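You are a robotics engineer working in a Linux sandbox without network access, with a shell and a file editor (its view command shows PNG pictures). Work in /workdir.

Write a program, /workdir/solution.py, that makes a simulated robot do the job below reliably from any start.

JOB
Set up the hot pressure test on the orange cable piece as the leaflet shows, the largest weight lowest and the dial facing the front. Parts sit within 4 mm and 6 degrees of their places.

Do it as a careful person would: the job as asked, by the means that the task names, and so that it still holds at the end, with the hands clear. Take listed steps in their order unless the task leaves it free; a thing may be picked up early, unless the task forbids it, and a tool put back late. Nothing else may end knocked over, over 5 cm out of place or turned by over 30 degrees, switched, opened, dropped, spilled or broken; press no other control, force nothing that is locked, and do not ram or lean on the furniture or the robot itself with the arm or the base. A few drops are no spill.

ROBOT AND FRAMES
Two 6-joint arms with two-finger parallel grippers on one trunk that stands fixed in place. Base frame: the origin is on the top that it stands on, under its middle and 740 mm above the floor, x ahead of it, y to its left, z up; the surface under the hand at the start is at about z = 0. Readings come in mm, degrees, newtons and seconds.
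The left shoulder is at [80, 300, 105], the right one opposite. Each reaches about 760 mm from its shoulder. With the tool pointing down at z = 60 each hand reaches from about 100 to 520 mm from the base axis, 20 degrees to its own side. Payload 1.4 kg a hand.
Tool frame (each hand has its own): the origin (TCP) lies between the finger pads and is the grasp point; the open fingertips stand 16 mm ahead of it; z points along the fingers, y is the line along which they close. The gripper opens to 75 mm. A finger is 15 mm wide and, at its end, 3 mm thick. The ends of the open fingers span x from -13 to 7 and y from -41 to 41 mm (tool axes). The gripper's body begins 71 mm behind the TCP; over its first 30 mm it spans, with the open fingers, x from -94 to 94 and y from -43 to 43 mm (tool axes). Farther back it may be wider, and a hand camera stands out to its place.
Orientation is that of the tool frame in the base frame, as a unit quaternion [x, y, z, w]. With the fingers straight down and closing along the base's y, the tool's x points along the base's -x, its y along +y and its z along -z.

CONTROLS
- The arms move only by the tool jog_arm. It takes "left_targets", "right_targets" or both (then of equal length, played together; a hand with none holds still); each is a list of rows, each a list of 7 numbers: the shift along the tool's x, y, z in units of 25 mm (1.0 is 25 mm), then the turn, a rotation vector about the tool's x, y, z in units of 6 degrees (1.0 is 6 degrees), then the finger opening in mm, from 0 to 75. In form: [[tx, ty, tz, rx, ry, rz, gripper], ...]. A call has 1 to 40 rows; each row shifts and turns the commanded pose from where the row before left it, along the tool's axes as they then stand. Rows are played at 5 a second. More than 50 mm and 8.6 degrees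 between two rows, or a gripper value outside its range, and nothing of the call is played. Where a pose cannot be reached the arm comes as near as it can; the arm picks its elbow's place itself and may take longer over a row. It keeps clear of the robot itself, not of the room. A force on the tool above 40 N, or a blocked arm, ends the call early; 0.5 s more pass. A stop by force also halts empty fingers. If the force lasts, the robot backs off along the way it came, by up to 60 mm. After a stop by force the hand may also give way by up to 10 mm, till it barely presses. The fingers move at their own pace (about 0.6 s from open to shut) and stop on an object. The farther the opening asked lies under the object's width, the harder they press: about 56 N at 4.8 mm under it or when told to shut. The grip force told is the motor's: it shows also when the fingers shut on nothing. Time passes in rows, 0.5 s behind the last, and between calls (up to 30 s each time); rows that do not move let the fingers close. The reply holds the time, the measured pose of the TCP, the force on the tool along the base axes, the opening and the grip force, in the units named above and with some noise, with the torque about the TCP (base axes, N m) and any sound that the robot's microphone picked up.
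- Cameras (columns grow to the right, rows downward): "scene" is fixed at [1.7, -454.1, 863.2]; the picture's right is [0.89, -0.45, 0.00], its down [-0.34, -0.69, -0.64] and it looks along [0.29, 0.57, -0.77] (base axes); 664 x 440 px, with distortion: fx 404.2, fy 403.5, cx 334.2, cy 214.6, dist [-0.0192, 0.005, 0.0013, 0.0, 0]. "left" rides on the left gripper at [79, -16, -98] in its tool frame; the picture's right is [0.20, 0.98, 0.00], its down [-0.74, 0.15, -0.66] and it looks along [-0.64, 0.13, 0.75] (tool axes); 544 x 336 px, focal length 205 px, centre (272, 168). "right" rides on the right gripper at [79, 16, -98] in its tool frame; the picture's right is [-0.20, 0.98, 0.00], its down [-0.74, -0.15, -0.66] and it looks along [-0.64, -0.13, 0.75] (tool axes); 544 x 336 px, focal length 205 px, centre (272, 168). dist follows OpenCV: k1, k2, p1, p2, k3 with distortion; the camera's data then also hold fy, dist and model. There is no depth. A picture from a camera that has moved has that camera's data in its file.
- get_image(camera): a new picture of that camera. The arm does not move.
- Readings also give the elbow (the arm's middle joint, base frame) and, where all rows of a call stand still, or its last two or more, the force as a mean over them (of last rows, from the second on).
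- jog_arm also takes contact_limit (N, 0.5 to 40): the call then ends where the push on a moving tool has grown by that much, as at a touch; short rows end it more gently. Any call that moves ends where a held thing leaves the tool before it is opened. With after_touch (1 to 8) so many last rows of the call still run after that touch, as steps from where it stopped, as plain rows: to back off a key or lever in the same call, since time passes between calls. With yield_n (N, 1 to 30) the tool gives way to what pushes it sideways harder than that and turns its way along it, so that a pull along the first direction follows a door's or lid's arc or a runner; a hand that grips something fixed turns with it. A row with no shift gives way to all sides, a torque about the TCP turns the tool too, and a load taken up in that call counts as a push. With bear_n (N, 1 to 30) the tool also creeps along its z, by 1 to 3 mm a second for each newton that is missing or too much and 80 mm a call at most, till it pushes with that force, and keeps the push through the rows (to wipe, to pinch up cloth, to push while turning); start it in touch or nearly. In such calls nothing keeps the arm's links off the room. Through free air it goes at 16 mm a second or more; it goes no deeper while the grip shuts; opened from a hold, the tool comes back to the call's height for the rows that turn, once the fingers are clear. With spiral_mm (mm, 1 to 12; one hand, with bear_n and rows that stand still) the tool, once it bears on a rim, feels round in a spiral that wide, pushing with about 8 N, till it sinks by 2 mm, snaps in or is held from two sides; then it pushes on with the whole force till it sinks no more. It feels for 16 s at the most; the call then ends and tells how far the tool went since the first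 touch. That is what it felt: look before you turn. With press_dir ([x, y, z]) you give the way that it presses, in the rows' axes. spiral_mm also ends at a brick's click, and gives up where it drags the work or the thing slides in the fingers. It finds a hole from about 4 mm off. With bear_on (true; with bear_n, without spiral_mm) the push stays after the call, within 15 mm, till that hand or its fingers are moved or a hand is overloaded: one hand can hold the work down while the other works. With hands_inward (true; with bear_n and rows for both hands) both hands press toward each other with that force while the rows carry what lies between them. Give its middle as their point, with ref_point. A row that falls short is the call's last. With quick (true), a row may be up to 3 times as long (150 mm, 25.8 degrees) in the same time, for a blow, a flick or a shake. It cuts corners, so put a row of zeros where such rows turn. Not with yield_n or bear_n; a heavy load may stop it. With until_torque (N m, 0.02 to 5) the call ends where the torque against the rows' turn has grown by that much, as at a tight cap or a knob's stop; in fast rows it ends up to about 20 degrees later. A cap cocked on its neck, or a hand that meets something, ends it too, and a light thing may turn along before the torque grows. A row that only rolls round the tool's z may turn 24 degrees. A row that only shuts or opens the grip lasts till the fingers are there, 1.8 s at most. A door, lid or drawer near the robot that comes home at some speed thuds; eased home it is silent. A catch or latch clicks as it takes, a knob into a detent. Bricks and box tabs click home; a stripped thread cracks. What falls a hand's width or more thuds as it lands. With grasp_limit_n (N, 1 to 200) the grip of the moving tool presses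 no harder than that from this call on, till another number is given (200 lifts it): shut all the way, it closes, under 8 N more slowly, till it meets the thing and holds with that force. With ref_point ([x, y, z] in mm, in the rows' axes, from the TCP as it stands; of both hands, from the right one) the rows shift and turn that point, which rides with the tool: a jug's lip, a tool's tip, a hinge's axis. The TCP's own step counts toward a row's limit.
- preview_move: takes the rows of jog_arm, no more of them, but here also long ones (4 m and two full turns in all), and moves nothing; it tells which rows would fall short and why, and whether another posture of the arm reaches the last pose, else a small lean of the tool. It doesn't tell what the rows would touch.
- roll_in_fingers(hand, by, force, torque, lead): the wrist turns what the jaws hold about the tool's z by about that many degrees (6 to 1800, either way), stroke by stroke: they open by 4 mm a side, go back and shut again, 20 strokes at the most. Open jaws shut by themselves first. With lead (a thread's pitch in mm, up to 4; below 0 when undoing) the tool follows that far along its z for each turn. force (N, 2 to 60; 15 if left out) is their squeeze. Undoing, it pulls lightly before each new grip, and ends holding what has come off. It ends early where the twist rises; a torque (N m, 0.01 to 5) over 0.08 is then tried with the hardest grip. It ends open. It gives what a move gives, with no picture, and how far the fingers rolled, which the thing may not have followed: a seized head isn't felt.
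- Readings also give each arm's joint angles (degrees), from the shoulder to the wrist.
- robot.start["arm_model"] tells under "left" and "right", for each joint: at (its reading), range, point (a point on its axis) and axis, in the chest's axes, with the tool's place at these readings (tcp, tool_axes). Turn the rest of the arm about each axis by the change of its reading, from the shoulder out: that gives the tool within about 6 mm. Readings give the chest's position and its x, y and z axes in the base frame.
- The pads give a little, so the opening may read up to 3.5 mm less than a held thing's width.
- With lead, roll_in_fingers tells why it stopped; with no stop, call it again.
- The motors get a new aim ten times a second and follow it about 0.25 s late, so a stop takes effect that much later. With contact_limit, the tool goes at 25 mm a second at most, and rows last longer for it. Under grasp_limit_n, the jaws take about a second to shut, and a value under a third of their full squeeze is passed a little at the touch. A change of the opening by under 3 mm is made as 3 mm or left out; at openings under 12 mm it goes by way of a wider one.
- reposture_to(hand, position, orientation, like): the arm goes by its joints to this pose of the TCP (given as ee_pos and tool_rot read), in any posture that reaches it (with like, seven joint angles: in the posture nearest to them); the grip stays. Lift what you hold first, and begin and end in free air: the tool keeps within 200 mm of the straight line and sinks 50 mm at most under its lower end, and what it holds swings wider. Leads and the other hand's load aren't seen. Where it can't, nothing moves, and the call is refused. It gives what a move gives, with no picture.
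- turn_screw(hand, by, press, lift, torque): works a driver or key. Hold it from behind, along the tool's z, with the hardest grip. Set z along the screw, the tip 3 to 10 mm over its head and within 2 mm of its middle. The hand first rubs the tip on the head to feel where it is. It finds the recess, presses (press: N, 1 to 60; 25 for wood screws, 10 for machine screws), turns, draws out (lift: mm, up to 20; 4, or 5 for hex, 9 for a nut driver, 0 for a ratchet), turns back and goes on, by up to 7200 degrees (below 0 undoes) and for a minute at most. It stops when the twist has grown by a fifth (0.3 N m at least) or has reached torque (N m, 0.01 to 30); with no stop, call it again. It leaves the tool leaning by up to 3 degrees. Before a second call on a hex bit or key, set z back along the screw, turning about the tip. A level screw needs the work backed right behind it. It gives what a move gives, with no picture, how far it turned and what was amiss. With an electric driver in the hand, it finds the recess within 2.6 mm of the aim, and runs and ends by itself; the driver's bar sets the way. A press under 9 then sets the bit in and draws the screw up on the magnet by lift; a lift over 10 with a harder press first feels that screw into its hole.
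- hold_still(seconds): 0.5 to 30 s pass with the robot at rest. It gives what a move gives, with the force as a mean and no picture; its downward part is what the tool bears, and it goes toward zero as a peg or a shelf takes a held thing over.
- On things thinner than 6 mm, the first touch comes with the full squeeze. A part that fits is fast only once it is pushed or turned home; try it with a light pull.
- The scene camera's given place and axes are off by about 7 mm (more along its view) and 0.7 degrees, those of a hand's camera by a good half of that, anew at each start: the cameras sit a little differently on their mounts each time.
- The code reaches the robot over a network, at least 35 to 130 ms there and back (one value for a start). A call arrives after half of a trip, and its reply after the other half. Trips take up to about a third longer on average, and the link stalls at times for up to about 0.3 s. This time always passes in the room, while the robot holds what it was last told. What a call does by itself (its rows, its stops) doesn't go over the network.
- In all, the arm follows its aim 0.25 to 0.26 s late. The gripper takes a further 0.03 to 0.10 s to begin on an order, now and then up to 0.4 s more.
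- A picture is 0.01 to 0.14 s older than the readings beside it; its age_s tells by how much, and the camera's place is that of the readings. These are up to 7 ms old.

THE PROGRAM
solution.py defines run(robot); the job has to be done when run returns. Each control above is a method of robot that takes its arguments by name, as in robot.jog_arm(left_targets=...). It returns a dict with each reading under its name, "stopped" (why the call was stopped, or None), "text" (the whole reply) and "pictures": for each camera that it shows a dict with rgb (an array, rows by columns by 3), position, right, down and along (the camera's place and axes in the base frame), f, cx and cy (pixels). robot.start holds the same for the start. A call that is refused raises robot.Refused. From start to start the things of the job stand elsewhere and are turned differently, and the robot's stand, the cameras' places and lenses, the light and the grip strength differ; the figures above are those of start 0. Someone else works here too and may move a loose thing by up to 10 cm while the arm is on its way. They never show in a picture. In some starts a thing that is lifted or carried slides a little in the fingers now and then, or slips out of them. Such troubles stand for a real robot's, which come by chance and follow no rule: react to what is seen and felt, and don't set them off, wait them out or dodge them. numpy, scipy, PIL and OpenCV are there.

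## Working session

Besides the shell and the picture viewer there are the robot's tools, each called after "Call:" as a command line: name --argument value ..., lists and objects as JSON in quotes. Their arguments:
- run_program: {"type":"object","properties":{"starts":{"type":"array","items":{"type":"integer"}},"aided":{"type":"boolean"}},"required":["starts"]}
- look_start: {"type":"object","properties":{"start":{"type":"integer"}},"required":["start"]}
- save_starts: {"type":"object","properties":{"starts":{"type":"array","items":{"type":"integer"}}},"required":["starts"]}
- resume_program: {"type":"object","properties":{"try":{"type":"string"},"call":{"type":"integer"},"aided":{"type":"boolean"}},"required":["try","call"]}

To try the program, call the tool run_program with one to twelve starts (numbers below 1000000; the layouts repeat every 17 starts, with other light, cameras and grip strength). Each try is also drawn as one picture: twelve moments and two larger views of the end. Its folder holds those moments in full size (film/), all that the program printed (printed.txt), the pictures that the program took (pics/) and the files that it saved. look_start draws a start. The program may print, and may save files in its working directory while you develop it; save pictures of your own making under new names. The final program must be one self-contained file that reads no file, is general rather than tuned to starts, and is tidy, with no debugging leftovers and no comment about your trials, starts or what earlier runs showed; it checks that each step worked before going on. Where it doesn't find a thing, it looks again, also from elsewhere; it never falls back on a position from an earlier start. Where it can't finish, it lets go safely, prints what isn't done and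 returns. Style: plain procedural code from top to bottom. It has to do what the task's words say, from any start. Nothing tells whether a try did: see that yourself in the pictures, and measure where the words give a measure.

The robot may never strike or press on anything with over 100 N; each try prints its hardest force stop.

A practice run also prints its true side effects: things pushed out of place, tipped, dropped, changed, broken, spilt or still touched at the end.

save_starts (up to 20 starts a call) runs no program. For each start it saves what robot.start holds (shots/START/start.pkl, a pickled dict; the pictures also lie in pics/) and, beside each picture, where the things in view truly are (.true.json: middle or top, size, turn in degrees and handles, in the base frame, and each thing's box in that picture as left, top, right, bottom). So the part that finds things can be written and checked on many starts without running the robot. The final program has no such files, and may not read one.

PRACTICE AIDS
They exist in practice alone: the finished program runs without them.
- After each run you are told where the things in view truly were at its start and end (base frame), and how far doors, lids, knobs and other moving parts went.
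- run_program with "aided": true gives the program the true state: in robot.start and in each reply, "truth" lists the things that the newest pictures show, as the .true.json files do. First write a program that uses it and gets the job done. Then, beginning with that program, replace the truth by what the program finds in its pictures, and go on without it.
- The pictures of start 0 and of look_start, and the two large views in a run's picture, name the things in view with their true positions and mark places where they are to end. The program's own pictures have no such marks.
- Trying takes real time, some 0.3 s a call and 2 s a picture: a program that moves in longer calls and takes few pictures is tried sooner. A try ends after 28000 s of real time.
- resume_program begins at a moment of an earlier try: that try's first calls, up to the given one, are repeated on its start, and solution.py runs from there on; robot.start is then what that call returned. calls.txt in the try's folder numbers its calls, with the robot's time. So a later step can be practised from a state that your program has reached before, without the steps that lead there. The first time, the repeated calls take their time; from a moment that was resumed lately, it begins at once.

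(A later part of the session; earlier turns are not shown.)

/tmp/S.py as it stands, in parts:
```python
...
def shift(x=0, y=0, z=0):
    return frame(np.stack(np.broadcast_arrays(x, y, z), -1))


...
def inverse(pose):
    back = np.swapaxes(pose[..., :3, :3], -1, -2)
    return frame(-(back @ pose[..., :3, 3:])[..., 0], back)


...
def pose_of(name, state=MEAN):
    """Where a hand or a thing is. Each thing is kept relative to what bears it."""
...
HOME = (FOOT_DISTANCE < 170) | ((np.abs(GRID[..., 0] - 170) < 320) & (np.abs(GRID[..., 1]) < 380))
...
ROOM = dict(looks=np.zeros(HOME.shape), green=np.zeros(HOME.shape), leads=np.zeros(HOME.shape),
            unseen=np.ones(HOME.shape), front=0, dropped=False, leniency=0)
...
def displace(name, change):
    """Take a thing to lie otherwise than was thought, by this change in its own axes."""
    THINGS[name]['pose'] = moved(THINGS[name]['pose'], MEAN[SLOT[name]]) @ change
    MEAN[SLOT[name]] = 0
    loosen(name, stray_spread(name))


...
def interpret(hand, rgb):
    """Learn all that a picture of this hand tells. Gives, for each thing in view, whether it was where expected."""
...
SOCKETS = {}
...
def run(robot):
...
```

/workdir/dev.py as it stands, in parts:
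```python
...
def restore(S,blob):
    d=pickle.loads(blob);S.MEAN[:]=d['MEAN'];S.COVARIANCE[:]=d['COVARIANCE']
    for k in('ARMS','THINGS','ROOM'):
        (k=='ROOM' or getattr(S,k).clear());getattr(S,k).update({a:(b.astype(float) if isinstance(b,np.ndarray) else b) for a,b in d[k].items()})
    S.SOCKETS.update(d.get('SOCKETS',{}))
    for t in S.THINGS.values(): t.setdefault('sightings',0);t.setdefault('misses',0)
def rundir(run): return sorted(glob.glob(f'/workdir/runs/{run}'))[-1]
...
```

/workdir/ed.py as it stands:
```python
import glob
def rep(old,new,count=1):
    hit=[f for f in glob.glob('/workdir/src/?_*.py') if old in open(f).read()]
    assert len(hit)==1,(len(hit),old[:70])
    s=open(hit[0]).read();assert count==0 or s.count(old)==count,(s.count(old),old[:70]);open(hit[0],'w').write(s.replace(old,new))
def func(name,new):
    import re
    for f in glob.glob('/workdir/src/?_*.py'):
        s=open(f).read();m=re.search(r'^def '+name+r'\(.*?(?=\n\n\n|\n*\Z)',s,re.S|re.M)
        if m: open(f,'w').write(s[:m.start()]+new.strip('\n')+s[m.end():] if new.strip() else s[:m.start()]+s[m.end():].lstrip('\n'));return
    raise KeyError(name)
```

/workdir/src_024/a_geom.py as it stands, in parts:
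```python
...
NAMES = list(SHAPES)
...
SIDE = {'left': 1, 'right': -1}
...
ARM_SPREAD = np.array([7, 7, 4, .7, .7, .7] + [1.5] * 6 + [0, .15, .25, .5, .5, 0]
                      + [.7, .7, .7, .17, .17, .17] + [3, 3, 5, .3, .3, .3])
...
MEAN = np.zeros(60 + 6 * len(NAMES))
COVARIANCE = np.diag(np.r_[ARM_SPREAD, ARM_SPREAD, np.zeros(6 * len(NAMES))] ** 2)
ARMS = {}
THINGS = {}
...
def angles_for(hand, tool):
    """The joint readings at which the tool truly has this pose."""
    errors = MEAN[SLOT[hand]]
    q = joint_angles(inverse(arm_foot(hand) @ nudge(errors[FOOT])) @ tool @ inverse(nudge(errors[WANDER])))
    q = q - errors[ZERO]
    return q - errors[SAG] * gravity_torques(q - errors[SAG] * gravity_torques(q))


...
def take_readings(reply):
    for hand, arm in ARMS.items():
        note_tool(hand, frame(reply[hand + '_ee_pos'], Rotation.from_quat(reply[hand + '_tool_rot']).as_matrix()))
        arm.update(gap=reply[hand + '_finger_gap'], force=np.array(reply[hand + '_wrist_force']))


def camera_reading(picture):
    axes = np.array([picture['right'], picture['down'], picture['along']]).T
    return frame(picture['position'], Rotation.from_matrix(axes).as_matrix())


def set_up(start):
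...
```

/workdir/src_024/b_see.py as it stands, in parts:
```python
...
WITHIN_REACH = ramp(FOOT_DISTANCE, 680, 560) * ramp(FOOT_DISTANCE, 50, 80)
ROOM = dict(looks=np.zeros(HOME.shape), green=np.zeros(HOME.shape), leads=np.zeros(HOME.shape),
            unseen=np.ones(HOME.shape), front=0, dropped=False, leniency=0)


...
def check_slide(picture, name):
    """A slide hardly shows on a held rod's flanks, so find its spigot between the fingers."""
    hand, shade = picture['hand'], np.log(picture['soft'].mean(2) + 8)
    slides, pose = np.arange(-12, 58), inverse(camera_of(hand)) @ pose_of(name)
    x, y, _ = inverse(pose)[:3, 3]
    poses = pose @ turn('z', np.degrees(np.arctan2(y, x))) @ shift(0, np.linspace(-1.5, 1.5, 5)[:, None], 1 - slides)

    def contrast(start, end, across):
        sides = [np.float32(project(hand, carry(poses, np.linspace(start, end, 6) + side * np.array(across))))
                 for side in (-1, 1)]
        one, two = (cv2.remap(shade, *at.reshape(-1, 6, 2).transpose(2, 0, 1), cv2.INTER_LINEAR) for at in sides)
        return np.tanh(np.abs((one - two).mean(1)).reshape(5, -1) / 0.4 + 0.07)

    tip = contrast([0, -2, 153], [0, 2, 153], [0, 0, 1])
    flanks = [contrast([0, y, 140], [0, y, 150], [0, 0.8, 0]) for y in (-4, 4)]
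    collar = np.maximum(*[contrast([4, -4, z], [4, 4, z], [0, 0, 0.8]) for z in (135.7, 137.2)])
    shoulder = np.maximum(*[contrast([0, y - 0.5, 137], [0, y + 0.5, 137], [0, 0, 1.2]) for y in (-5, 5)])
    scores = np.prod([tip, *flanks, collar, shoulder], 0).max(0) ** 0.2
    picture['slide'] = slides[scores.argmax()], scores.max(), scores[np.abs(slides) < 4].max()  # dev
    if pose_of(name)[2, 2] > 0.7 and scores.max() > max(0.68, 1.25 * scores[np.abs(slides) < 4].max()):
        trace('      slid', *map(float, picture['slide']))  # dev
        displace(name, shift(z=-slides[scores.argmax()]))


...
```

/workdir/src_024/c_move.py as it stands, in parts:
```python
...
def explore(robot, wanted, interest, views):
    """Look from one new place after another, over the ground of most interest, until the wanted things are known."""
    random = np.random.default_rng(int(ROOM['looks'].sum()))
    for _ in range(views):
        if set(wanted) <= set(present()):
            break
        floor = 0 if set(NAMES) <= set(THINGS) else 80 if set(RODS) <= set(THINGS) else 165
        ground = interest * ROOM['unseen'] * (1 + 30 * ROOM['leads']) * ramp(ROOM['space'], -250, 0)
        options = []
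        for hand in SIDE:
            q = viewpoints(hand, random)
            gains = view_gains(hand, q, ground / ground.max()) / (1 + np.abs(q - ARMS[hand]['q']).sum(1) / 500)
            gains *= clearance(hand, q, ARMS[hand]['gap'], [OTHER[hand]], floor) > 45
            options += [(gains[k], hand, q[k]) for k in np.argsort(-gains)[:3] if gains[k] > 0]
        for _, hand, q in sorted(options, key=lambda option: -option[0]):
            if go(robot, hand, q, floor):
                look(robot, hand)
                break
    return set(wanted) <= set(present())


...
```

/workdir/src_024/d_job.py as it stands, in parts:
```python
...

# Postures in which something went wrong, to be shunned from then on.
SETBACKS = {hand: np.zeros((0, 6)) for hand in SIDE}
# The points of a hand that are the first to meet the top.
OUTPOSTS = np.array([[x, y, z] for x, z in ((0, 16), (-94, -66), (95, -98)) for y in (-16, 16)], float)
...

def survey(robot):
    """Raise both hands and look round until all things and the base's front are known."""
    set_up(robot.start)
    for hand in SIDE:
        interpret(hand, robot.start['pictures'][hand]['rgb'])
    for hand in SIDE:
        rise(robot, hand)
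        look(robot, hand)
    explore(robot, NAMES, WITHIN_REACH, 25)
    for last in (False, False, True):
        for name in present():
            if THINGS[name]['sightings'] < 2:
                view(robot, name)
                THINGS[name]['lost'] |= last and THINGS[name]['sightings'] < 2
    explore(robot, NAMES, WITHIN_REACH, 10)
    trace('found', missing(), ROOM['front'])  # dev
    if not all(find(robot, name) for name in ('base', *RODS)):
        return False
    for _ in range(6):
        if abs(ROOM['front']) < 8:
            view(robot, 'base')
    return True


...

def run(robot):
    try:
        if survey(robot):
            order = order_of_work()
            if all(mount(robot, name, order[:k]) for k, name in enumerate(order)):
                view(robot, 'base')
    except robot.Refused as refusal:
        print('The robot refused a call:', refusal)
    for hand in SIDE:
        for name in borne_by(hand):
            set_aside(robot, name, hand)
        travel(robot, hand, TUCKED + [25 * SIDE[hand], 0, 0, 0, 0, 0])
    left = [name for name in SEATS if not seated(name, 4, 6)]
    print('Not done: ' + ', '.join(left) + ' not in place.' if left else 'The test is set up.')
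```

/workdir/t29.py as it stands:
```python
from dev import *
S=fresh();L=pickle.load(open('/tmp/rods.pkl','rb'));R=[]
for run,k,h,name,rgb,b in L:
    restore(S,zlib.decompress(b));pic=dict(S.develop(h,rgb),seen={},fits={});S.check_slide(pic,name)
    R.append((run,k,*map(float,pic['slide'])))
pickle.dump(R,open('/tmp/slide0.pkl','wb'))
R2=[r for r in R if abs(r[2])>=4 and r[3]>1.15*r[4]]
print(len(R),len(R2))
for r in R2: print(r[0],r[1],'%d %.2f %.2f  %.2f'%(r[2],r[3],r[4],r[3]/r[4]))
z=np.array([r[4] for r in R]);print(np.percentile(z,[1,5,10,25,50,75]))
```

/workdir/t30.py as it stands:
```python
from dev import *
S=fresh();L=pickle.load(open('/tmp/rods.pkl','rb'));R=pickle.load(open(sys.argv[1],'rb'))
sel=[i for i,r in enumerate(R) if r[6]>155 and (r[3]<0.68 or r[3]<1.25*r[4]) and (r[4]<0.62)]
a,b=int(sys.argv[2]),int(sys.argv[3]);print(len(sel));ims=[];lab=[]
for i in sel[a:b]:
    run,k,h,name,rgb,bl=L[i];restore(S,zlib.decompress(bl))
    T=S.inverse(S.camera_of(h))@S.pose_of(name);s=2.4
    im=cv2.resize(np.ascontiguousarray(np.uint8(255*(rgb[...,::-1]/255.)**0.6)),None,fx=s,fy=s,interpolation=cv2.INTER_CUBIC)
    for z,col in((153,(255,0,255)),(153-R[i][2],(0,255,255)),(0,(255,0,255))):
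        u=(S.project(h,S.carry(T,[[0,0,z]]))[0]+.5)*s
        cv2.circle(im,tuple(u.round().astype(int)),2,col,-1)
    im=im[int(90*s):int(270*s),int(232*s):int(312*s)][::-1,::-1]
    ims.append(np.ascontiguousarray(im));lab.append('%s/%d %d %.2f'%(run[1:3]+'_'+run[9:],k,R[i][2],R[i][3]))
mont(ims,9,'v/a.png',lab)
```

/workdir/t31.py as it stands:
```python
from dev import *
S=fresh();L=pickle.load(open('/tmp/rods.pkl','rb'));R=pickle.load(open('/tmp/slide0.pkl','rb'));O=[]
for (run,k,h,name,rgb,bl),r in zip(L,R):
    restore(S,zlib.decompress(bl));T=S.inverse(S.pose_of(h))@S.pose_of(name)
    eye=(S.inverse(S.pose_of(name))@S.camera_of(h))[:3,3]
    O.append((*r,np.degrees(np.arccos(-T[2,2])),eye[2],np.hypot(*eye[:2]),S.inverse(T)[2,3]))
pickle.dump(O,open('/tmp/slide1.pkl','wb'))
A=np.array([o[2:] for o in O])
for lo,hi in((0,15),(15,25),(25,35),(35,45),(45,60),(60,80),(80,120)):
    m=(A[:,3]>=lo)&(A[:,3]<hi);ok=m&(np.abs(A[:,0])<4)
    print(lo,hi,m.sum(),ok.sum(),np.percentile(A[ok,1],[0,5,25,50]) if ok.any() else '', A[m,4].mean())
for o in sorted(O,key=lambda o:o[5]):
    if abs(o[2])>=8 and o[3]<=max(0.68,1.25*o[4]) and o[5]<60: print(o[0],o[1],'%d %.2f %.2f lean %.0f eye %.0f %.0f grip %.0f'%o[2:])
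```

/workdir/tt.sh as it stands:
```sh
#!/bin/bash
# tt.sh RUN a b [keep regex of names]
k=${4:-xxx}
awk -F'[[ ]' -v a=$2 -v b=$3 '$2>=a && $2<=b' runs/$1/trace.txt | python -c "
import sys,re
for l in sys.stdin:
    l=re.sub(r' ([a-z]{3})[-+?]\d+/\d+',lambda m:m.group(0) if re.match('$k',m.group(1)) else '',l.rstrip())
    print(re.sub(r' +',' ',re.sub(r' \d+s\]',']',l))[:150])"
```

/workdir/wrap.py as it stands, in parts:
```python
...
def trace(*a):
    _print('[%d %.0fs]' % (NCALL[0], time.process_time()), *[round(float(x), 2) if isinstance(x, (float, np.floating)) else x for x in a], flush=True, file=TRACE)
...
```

View /workdir/v/a.png

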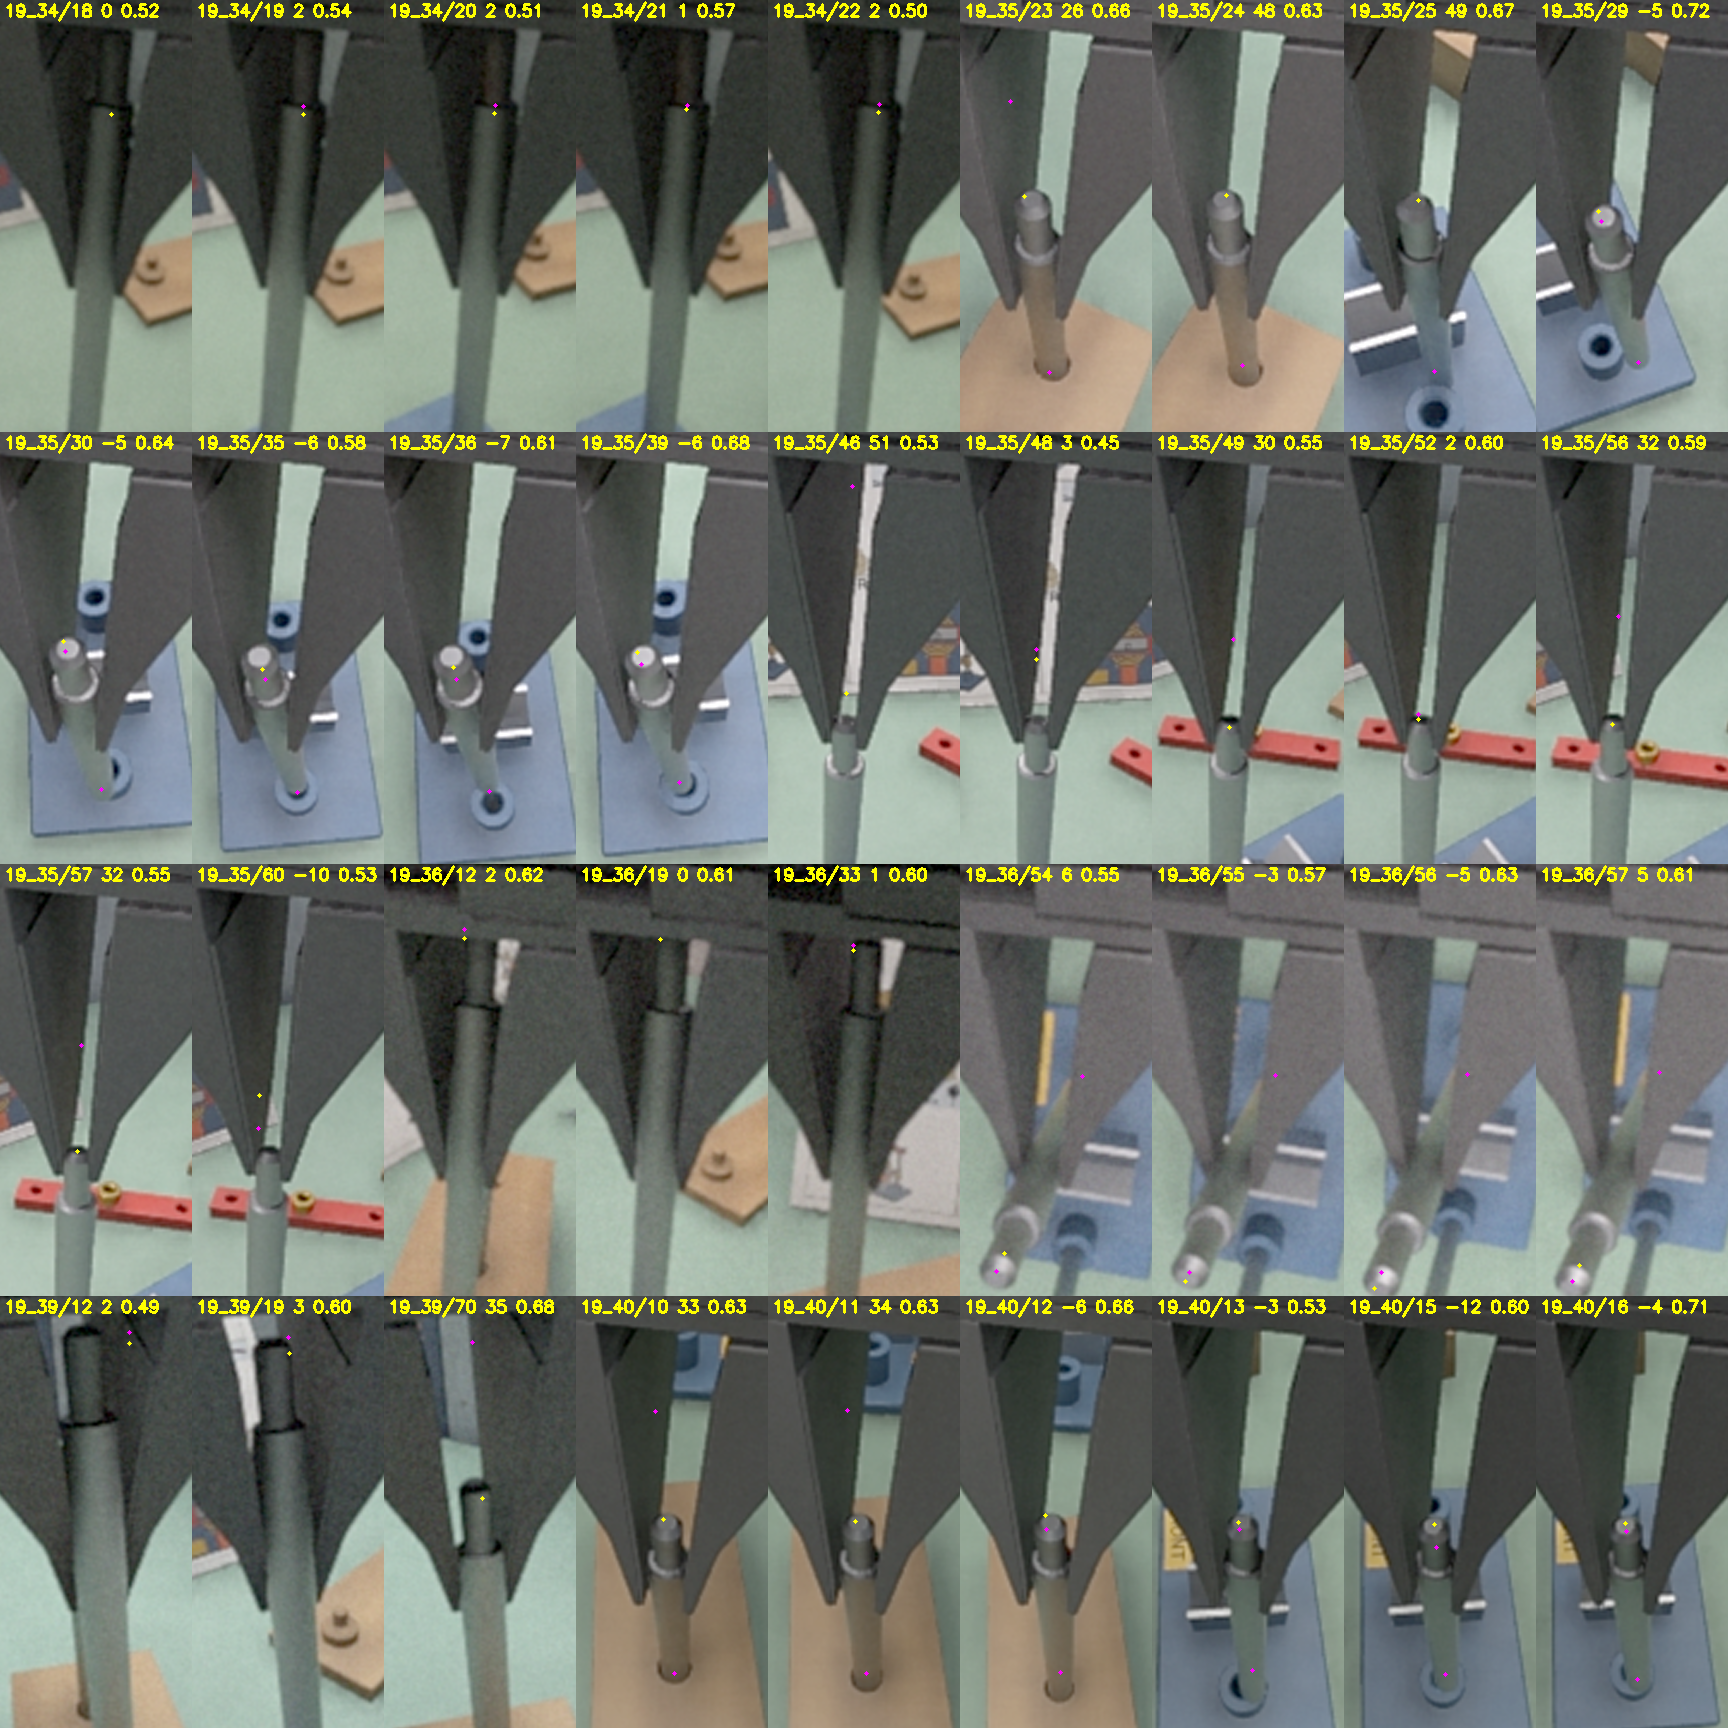

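```bash
cd /workdir; export OMP_NUM_THREADS=1; cat > e.py <<'EOF'
from ed import *
rep("np.linspace(-1.5, 1.5, 5)[:, None]","np.linspace(-3, 3, 9)[:, None]")
rep(".reshape(5, -1) / 0.4 + 0.07",".reshape(9, -1) / 0.4 + 0.07")
EOF
python e.py; python t29.py >/dev/null; python t31.py | awk '$9>155 || NR<8'; sed -i "s/^sel=.*/sel=[i for i,r in enumerate(R) if r[6]>155 and abs(r[2])>=7 and r[3]>1.1*r[4] and r[3]<0.75]/" t30.py; python t30.py /tmp/slide1.pkl 0 36
```

```text
0 15 285 230 [0.45 0.66 0.77 0.83] 205.87382176353307
15 25 256 227 [0.5  0.79 0.86 0.89] 173.1517965708619
25 35 10 6 [0.8  0.82 0.89 0.92] 189.431787089176
35 45 17 6 [0.63 0.64 0.66 0.71] 150.95682886837062
45 60 59 13 [0.62 0.63 0.67 0.81] 91.682345627071
60 80 40 20 [0.57 0.59 0.64 0.73] 70.7709727968367
80 120 5 0  29.925716160012353
019_start35 25 49 0.67 0.47 lean 5 eye 190 76 grip 87
019_start35 24 48 0.63 0.42 lean 7 eye 189 71 grip 84
024_start101 15 47 0.61 0.42 lean 7 eye 207 69 grip 100
024_start101 14 46 0.58 0.35 lean 7 eye 207 66 grip 100
020_start61 15 54 0.47 0.36 lean 9 eye 214 69 grip 100
019_start45 11 30 0.65 0.30 lean 10 eye 217 66 grip 100
024_start101 13 48 0.53 0.30 lean 10 eye 210 60 grip 100
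019_start40 11 34 0.63 0.31 lean 10 eye 212 62 grip 100
019_start40 10 33 0.63 0.33 lean 10 eye 212 62 grip 100
019_start44 14 -10 0.52 0.50 lean 10 eye 249 63 grip 130
020_start52 14 33 0.62 0.35 lean 10 eye 217 66 grip 101
019_start35 23 26 0.66 0.27 lean 10 eye 210 62 grip 101
020_start52 15 35 0.62 0.34 lean 11 eye 217 66 grip 100
020_start52 16 39 0.62 0.34 lean 11 eye 217 66 grip 100
019_start35 46 51 0.59 0.41 lean 11 eye 183 95 grip 102
020_start52 18 15 0.61 0.60 lean 12 eye 258 64 grip 140
019_start35 49 27 0.60 0.31 lean 12 eye 220 102 grip 141
022_start88 17 53 0.64 0.42 lean 13 eye 179 99 grip 101
019_start40 15 -12 0.60 0.55 lean 15 eye 261 52 grip 141
019_start35 60 -9 0.57 0.46 lean 16 eye 228 103 grip 156
020_start61 17 56 0.46 0.35 lean 16 eye 225 56 grip 103
019_start35 57 32 0.55 0.29 lean 17 eye 204 107 grip 133
019_start35 56 30 0.68 0.26 lean 17 eye 203 105 grip 133
022_start81 52 49 0.40 0.32 lean 20 eye 170 103 grip 100
020_start61 20 -12 0.31 0.20 lean 33 eye 284 19 grip 152
020_start61 25 -9 0.28 0.27 lean 35 eye 286 8 grip 153
020_start61 31 -8 0.37 0.30 lean 40 eye 266 7 grip 132
020_start61 30 -8 0.37 0.31 lean 40 eye 266 7 grip 132
020_start61 29 -9 0.36 0.28 lean 40 eye 266 7 grip 132
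020_start61 34 -10 0.39 0.36 lean 48 eye 283 25 grip 151
31
```

View /workdir/v/a.png

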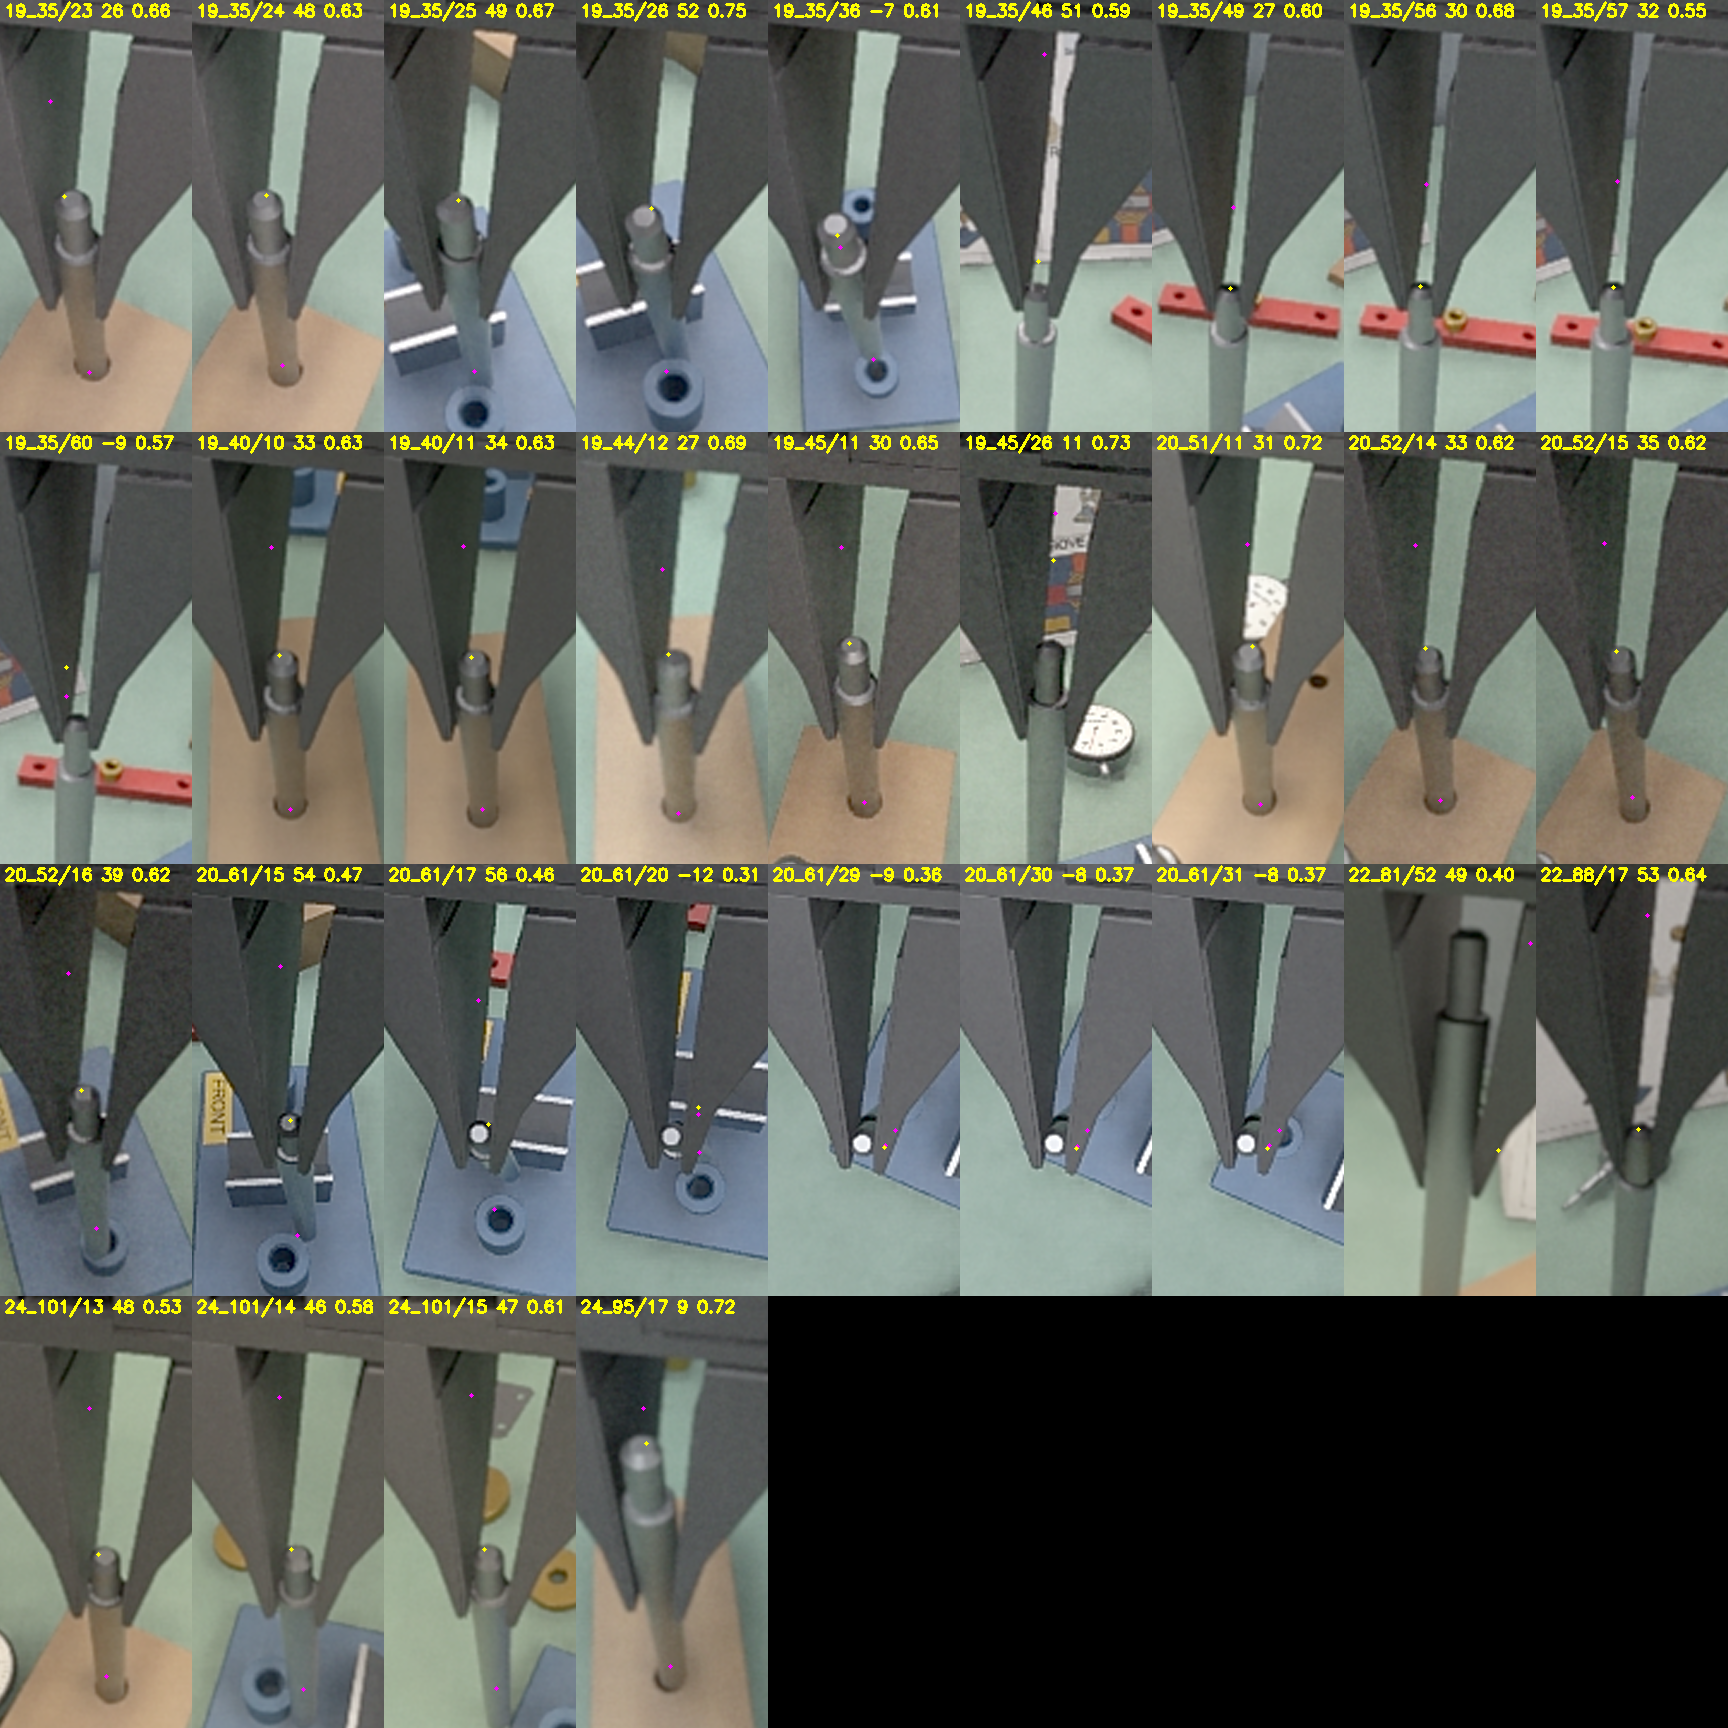

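```bash
cd /workdir; export OMP_NUM_THREADS=1; cat > e.py <<'EOF'
from ed import *
rep("np.linspace(-3, 3, 9)[:, None]","np.linspace(-1.5, 1.5, 5)[:, None]")
rep(".reshape(9, -1) / 0.4 + 0.07",".reshape(5, -1) / 0.4 + 0.07")
rep("""    x, y, _ = inverse(pose)[:3, 3]
    poses = pose @""","""    x, y, height = inverse(pose)[:3, 3]
    poses = pose @""")
rep("""    if pose_of(name)[2, 2] > 0.7 and scores.max() > max(0.68, 1.25 * scores[np.abs(slides) < 4].max()):
        trace('      slid', *map(float, picture['slide']))  # dev
        displace(name, shift(z=-slides[scores.argmax()]))
""","""    down = slides[scores.argmax()]
    needed = 0.45 if height > 155 and down > 20 else 0.68
    if pose_of(name)[2, 2] > 0.7 and scores.max() > max(needed, 1.25 * scores[np.abs(slides) < 4].max()):
        trace('      slid', *map(float, picture['slide']))  # dev
        displace(name, shift(z=-down))
""")
EOF
python e.py; for s in 94 96; do grep -n -B8 -A8 "out of reach" runs/024_start$s/trace.txt | cut -c1-170; done; ./tt.sh 024_start103 0 400 'lar|yok' | grep -A75 "plan large"
```

```text
138-[196 65s] gap 50.5 52
139-[198 65s]    look 55 r res+94/108 med+98/28 sma+97/52 lar+95/71
140-[198 65s] insert large weight merit -9.77 [0. 0.]
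141-[198 65s] lay large weight 20.33 [ 179.9 -255.    -0.6]
142-[200 66s]    look 56 r res+98/20 med+94/27 lar+99/71
143-[208 66s]    lag [-1.7 -0.7  2.9] [0.8 0.4 1.7]
144-[209 66s]    lag [-1.9 -1.2  2.8] [-0.1  1.5  4.2]
145-[210 66s]    lag [-3.2 -2.3  2.7] [1.5 1.1 5.6]
146:[213 66s] PRINT The right arm stopped: out of reach
147-[214 66s]    look 57 r res+98/20 lar+98/80 med+90/17
148-[214 68s] direct large weight 36 90.63
149-[214 68s] plan large weight right 52 base lean 28.66
150-[217 68s]    look 58 r res+99/123 lar+97/82 med+93/69 sma+99/45
151-[217 68s] pick large weight off [ 0.  -0.3 -0.1 -0.  -0.   0.1] to go [  1.2 -36.9 -66.5  -0.   -0.7   0. ]
152-[220 69s]    look 59 r res+99/71 lar+87/98 sma+97/56
153-[220 69s] pick large weight off [ 0.  -0.2 -0.2 -0.1  0.   0.1] to go [ 1.4 -1.4 -1.1  0.2 -0.3  0.2]
154-[222 69s] gap 50.2 52
160-[242 70s] down [-1.   1.5 -1.3 -0.2  0.2  0. ] [1.8 2.4 1. ]
161-[246 71s]    look 64 r bas+71/155 hol+99/63 bri+96/98 cab+96/79 yok+79/157 lar+94/70 med+86/17 sma+84/21 gau+83/121 out+60/75 inn+91/72
162-[246 71s] seated? small weight [-1.1  0.3 -0.5 -0.1 -0.2  0. ]
163-[246 71s] seated? small weight [-1.1  0.3 -0.5 -0.1 -0.2  0. ]
164-[246 72s] direct bridge 63 97.32
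165-[246 72s] plan bridge right 17 base lean 35.88
166-[250 73s]    look 65 r bri+82/176
167-[250 73s] pick bridge off [-0.  -0.1  0.  -0.   0.   0. ] to go [-36.   23.  -56.9   0.4   0.3  -0.2]
168:[252 73s] PRINT The right arm stopped: out of reach
169-[253 73s] direct bridge 63 96.65
170-[253 73s] plan bridge right 17 base lean 35.81
171-[256 74s]    look 66 r bas+86/34 hol+98/104 bri+96/174
172-[256 74s] pick bridge off [ 0.1 -0.   0.  -0.2  0.   0. ] to go [-10.9  42.4 -61.9  -0.5   0.1   0. ]
173-[260 74s]    look 67 r hol+95/87 bri+85/256
174-[260 74s] pick bridge off [ 0.1 -0.1  0.  -0.5  0.1  0. ] to go [ 0.6 -0.8  0.2 -0.2 -0.2  0.3]
175-[261 74s] gap 16.5 17
176-[263 75s]    look 68 r hol+89/86 bri+92/234
[148] plan large weight left 52 base lean 18.96
[153] look 45 l lar+98/83
[153] pick large weight off [ 0.2 0.1 -0. 0. 0.1 -0.1] to go [ 10.6 -23.3 -72.1 -0.3 0.5 0.3]
[157] look 46 l lar+98/119
[157] pick large weight off [ 0.1 0.1 -0.1 -0.1 0.1 -0.2] to go [ 1.5 -0.4 -0.6 -0.5 -0. 0.1]
[159] gap 51.0 52
[161] look 47 l lar+95/82
[163] look 48 l lar+96/88
[163] insert large weight merit 22.13 [0. 0.]
[166] look 49 l yok+89/119 lar+85/88
[166] over [-3.7 0.8 18.6 0.5 0.7 0.2]
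[169] look 50 l yok+92/116 lar+85/87
[169] over [-1.7 0.1 8.1 0.3 0.1 -0.2]
[174] lag [ 2.5 -1.8 12.5] [ 1.6 -1.2 5. ]
[174] PRINT The large weight did not go in.
[176] look 51 l yok+92/120 lar+79/83
[176] insert large weight merit 22.21 [-1. -1.1]
[178] look 52 l yok+86/124 lar+79/85
[179] watch [ 81.1 -80.9 249.1] [ 0.2 0.6 -0.7]
[180] look 53 r yok+82/83 lar?44/16
[180] over [-0.8 1.4 23.9 0.2 0.3 0. ]
[182] look 54 r yok+84/62
[183] look 55 l yok+80/117 lar+81/87
[183] over [-1.3 0.4 9.5 0.2 0.3 -0. ]
[185] lag [ 3.4 -2.6 12. ] [ 2.1 -1.4 5.3]
[185] PRINT The large weight did not go in.
[187] look 56 l yok+94/119 lar+81/84
[187] insert large weight merit 22.22 [-1. -1.1]
[190] look 57 l yok+94/123 lar+81/84
[191] watch [ 83.2 -123.4 233.8] [ 0.5 0.6 -0.6]
[192] look 58 r yok+91/131
[192] over [ 0.2 1. 23.9 -0.1 -0.2 0.1]
[194] look 59 r yok+91/97
[195] look 60 l yok+82/117 lar+83/88
[195] over [-1.4 0.4 9.8 0.1 0.3 0.1]
[198] lag [ 3.3 -3.5 12.2] [1.3 0.1 3.9]
[199] lag [ 3.8 -3.9 11.2] [0.1 0.9 9.4]
[199] PRINT The large weight did not go in.
[201] look 61 l yok+90/119 lar+77/82
[201] insert large weight merit 22.12 [-1.6 -1.6]
[204] look 62 l yok+84/120 lar+76/83
[205] watch [166.6 -36.6 237.4] [ 0.5 0.5 -0.7]
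[206] look 63 r yok+96/112 lar+70/16
[206] over [-2.2 1.2 26. 0. 0.1 -0.1]
[208] look 64 r yok+93/89
[209] look 65 l yok+82/118 lar+81/90
[209] over [-1.3 -0.7 8.5 0. -0. -0.2]
[213] lag [ 0.8 -1.7 1.4] [ 3.2 -1.2 -0.6]
[214] look 66 r yok+92/65
[214] entered [ 0.8 -1.7 1.4]
[215] lag [ 1.8 -1.6 0.7] [ 1. -1.2 -0.3]
[216] lag [ 2.1 -2. 0.7] [-0.2 1.5 -0.6]
[217] look 67 r yok+95/50
[218] look 68 l yok+84/165 lar+79/46
[218] down [ 1. -1.7 0. -0.3 -0.6 -0.1] [-0.2 1.5 -0.6]
[222] look 69 l yok+92/123 lar+93/67
[222] seated? large weight [-0.4 0.4 -0.5 0.1 -0.6 -0.1]
[222] seated? large weight [-0.4 0.4 -0.5 0.1 -0.6 -0.1]
[222] direct medium weight 51 100.21
[222] plan medium weight left 42 base lean 8.69
[225] look 70 l
[225] pick medium weight off [-0.1 0.1 -0. 0. -0. 0.1] to go [ -6.7 -8.2 -82. 1. 1. 0.5]
[231] look 71 l
[231] pick medium weight off [-0.1 0. -0. 0. 0. 0.2] to go [ 0.2 -1.5 -1.2 0.2 0. 0.1]
[235] gap 40.7 42
[237] look 72 l
[239] look 73 l
[239] insert medium weight merit 21.99 [0. 0.]
[242] look 74 l yok+71/118 lar+95/74
[242] over [-3.1 -0.9 21.3 0.8 0.2 -0. ]
[245] look 75 l yok+66/105 lar+92/72
[245] over [-1.8 0.7 9.5 0.1 0. -0.2]
[250] lag [ 0.3 -0.7 -0.2] [ 2.7 -2.2 -0.2]
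[251] lag [ 1. -0. -0.5] [ 0.6 -2. 1.3]
[252] look 76 l yok+80/156 lar+92/62
[252] down [-0.2 -0.1 -1.3 0. -0.2 0. ] [ 0.6 -2. 1.3]
```

```bash
cd /workdir; cat resume.py; grep -n "SETBACKS\|set_up\|SOCKETS" *.py src/*.py | grep -v "^solution" | cut -c1-160
```

```text
# python resume.py RUN k snippet.py : solution.py that restores the state at look k and runs exp(robot)
from dev import *
import base64
D=getlog(sys.argv[1]);k=int(sys.argv[2]);n,h,b=D['states'][k]
src=''.join(open(f).read() for f in sorted(glob.glob('src/?_*.py')))+open('wrap.py').read()
src+=f'''
import base64, zlib
def _run(robot):
    d = pickle.loads(zlib.decompress(base64.b64decode({base64.b64encode(b)!r})))
    MEAN[:] = d['MEAN']; COVARIANCE[:] = d['COVARIANCE']; ARMS.update(d['ARMS']); THINGS.update(d['THINGS']); SOCKETS.update(d.get('SOCKETS', {{}}))
    ROOM.update({{a: (b.astype(float) if isinstance(b, np.ndarray) else b) for a, b in d['ROOM'].items()}})
    interpret({h!r}, robot.start['pictures'][{h!r}]['rgb'])
    exp(robot)
'''+open(sys.argv[3]).read()
open('solution.py','w').write(src);print('resume at call',n)
cmd.py:4:S.set_up(D['start']);C={h:S.ARMS[h]['reading'].copy() for h in S.SIDE};np.set_printoptions(precision=2,suppress=True,linewidth=200,sign=' ',floatmode='
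cmds.py:3:    S.set_up(D['start']);C={h:S.ARMS[h]['reading'] for h in S.SIDE};out=[]
dev.py:36:    S.SOCKETS.update(d.get('SOCKETS',{}))
e2.py:2:    set_up(robot.start); ROOM['space'] = np.full(HOME.shape, 500.)
pv.py:3:S=fresh();S.set_up(getlog('013_start0')['start']);O=pickle.load(open('runs/013_start0/pv.pkl','rb'));R=[]
pv2.py:4:S=fresh();S.set_up(getlog('013_start0')['start']);O=pickle.load(open('runs/013_start0/pv.pkl','rb'));R=[];G=[]
resume.py:10:    MEAN[:] = d['MEAN']; COVARIANCE[:] = d['COVARIANCE']; ARMS.update(d['ARMS']); THINGS.update(d['THINGS']); SOCKETS.update(d.get('SOCKETS', {{}})
sim.py:3:    S=fresh();st=pickle.load(open(f'shots/{s}/start.pkl','rb'));S.set_up(st);T=truth_of(s);rnd=np.random.default_rng(seed)
sv.py:4:    S=fresh();D=getlog(run);S.set_up(D['start']);s=int(run.split('start')[1]);truth=truth_of(s);first={};ims=[]
t1.py:2:S=fresh();D=getlog('016_start6');S.set_up(D['start']);rgb=D['start']['pictures']['left']['rgb'];p=S.interpret('left',rgb);r=p['fits']['yoke']
t10.py:5:    S=fresh();st,L=load(f'008_start{s}');S.set_up(st);L=[l for l in L if l[1]!='scene']
t11.py:5:    S=fresh();st,L=load(f'008_start{s}');S.set_up(st);L=[l for l in L if l[1]!='scene']
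t16.py:2:S=fresh();D=getlog('015_start4');at_look(S,D,len(D['states'])-1);S.SOCKETS.update(zip(S.RODS,(-55,55)))
t9.py:3:    S=fresh();st,L=load(f'008_start{s}');S.set_up(st);truth=list(st['truth']);ims=[];t0=time.time()
wrap.py:12:    return pickle.dumps(dict(MEAN=MEAN, COVARIANCE=COVARIANCE.astype(np.float64), ARMS=ARMS, THINGS=THINGS, SOCKETS=SOCKETS, ROOM={k: (v.astype(np.fl
src/a_geom.py:369:def set_up(start):
src/d_job.py:53:SOCKETS = {}
src/d_job.py:59:    return pose_of('base') @ shift(SOCKETS.get(name, 0), 0, SEATS[name][0]) @ turn('z', yaw)
src/d_job.py:103:SETBACKS = {hand: np.zeros((0, 6)) for hand in SIDE}
src/d_job.py:109:    SETBACKS[hand] = np.vstack([SETBACKS[hand], np.nan_to_num(angles_for(hand, tool))])
src/d_job.py:131:            setbacks = (np.abs(q[some, :1] - SETBACKS[hand]).max(2) < 14).sum(1)
src/d_job.py:550:    set_up(robot.start)
src/d_job.py:577:    SOCKETS.update(zip(rods, (-nearer, nearer)))
```

```bash
cd /workdir; export OMP_NUM_THREADS=1; cat > e.py <<'EOF'
from ed import *
func('set_up','')
rep("""COVARIANCE = np.diag(np.r_[ARM_SPREAD, ARM_SPREAD, np.zeros(6 * len(NAMES))] ** 2)
""","""COVARIANCE = np.zeros((len(MEAN), len(MEAN)))
""")
rep("""ROOM = dict(looks=np.zeros(HOME.shape), green=np.zeros(HOME.shape), leads=np.zeros(HOME.shape),
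            unseen=np.ones(HOME.shape), front=0, dropped=False, leniency=0)
""","""ROOM = {}
""")
rep("""# Postures in which something went wrong, to be shunned from then on.
SETBACKS = {hand: np.zeros((0, 6)) for hand in SIDE}
""","")
rep("""    SETBACKS[hand] = np.vstack([SETBACKS[hand], np.nan_to_num(angles_for(hand, tool))])
""","""    \"\"\"Note a posture in which something went wrong, to shun it from now on.\"\"\"
    ARMS[hand]['setbacks'] = np.vstack([ARMS[hand]['setbacks'], np.nan_to_num(angles_for(hand, tool))])
""")
rep("SETBACKS[hand]).max(2)","ARMS[hand]['setbacks']).max(2)")
rep("""def survey(robot):
""","""def set_up(start):
    \"\"\"Begin with no knowledge but the robot's own readings.\"\"\"
    THINGS.clear()
    SOCKETS.clear()
    MEAN[:] = 0
    COVARIANCE[:] = np.diag(np.r_[ARM_SPREAD, ARM_SPREAD, np.zeros(6 * len(NAMES))] ** 2)
    ROOM.update(looks=np.zeros(HOME.shape), green=np.zeros(HOME.shape), leads=np.zeros(HOME.shape),
                unseen=np.ones(HOME.shape), front=0, dropped=False, leniency=0)
    ARMS.update(left={}, right={})
    take_readings(start)
    for hand, arm in ARMS.items():
        picture = start['pictures'][hand]
        arm.update(seat=inverse(arm['reading']) @ camera_reading(picture), command=arm['reading'], opening=75,
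                   lens=(picture['f'], picture['cx'] - 0.5, picture['cy'] - 0.5), setbacks=np.zeros((0, 6)))


def survey(robot):
""")
rep("""    set_up(robot.start)
    for hand in SIDE:
        interpret""","""    for hand in SIDE:
        interpret""")
rep("""def run(robot):
    try:
""","""def run(robot):
    set_up(robot.start)
    try:
""")
EOF
python e.py; python - <<'EOF'
s=open('/workdir/dev.py').read()
s=s.replace("    for t in S.THINGS.values(): t.setdefault","    for a in S.ARMS.values(): a.setdefault('setbacks',np.zeros((0,6)))\n    for t in S.THINGS.values(): t.setdefault")
open('/workdir/dev.py','w').write(s)
s=open('/workdir/resume.py').read()
s=s.replace("    interpret({h!r}","    for a in ARMS.values(): a.setdefault('setbacks', np.zeros((0, 6)))\n    interpret({h!r}")
open('/workdir/resume.py','w').write(s)
EOF
bash build.sh; cat sim.py | head -20; time python sim.py 0 | tail -15; tail -20 src/a_geom.py
```

```text
from dev import *
def world(s,seed=0):
    S=fresh();st=pickle.load(open(f'shots/{s}/start.pkl','rb'));S.set_up(st);T=truth_of(s);rnd=np.random.default_rng(seed)
    for n in S.NAMES:
        if n in S.RODS:
            continue
        ts=[t for t in T if t['name']==TN[n]]
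        if not ts: print('no',n);continue
        t=ts[0];lie=np.eye(4)
        if n=='gauge': lie=S.turn('x',-90 if s!=3 else 90)
        if n=='yoke': lie=S.turn('x',t['tilt'])
        R=S.turn('z',t['yaw']+(180*rnd.integers(2) if n=='gauge' else 0))@lie;e=S.corners(S.SHAPES[n]);c=(e.min(0)+e.max(0))/2
        p=np.array(t['centre'],float)-R[:3,:3]@c
        if n in('rest','base'): p[2]=0
        S.put(n,None,S.frame(p)@R,np.zeros(6))
    for n,x in zip(S.RODS,(-60,-10)): S.put(n,'holder',S.shift(x,0,6),np.zeros(6))
    G=S.GRID;blocked=np.zeros(G.shape[:2],bool)
    for t in T:
        if t['name']=='leaflet':
            L=S.carry(S.inverse(S.frame([*t['centre'][:2],0])@S.turn('z',t['yaw'])),G);blocked|=((abs(L[...,0])<220)&(L[...,1]>-96))|(L[...,1]>130)
0 inn:l111/20 out:l114/10 cab:r100/45 yok:l109/30 lar:l101/15 med:l101/10 sma:l98/35 bri:l90/36B gau:l89/90 11s


def take_readings(reply):
    for hand, arm in ARMS.items():
        note_tool(hand, frame(reply[hand + '_ee_pos'], Rotation.from_quat(reply[hand + '_tool_rot']).as_matrix()))
        arm.update(gap=reply[hand + '_finger_gap'], force=np.array(reply[hand + '_wrist_force']))


def camera_reading(picture):
    axes = np.array([picture['right'], picture['down'], picture['along']]).T
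    return frame(picture['position'], Rotation.from_matrix(axes).as_matrix())


def arm_shape(hand):
    """The links of an arm as it stands, in the base frame."""
    frames = [arm_foot(hand) @ f for f in links(ARMS[hand]['q'])]
    shoulder, elbow, wrist, root, _ = (f[:3, 3] for f in frames)
    parts = [(shoulder, elbow, 50), (elbow, wrist, 50), (wrist, root, 42), (root, wrist_motor(frames), 34),
             (root, camera_of(hand)[:3, 3], 25)]
    return [cylinder(a - 25 * unit(b - a), b + 28 * unit(b - a), radius, ROBOT) for a, b, radius in parts]
real	0m12.962s
user	0m12.285s
sys	0m0.584s
```

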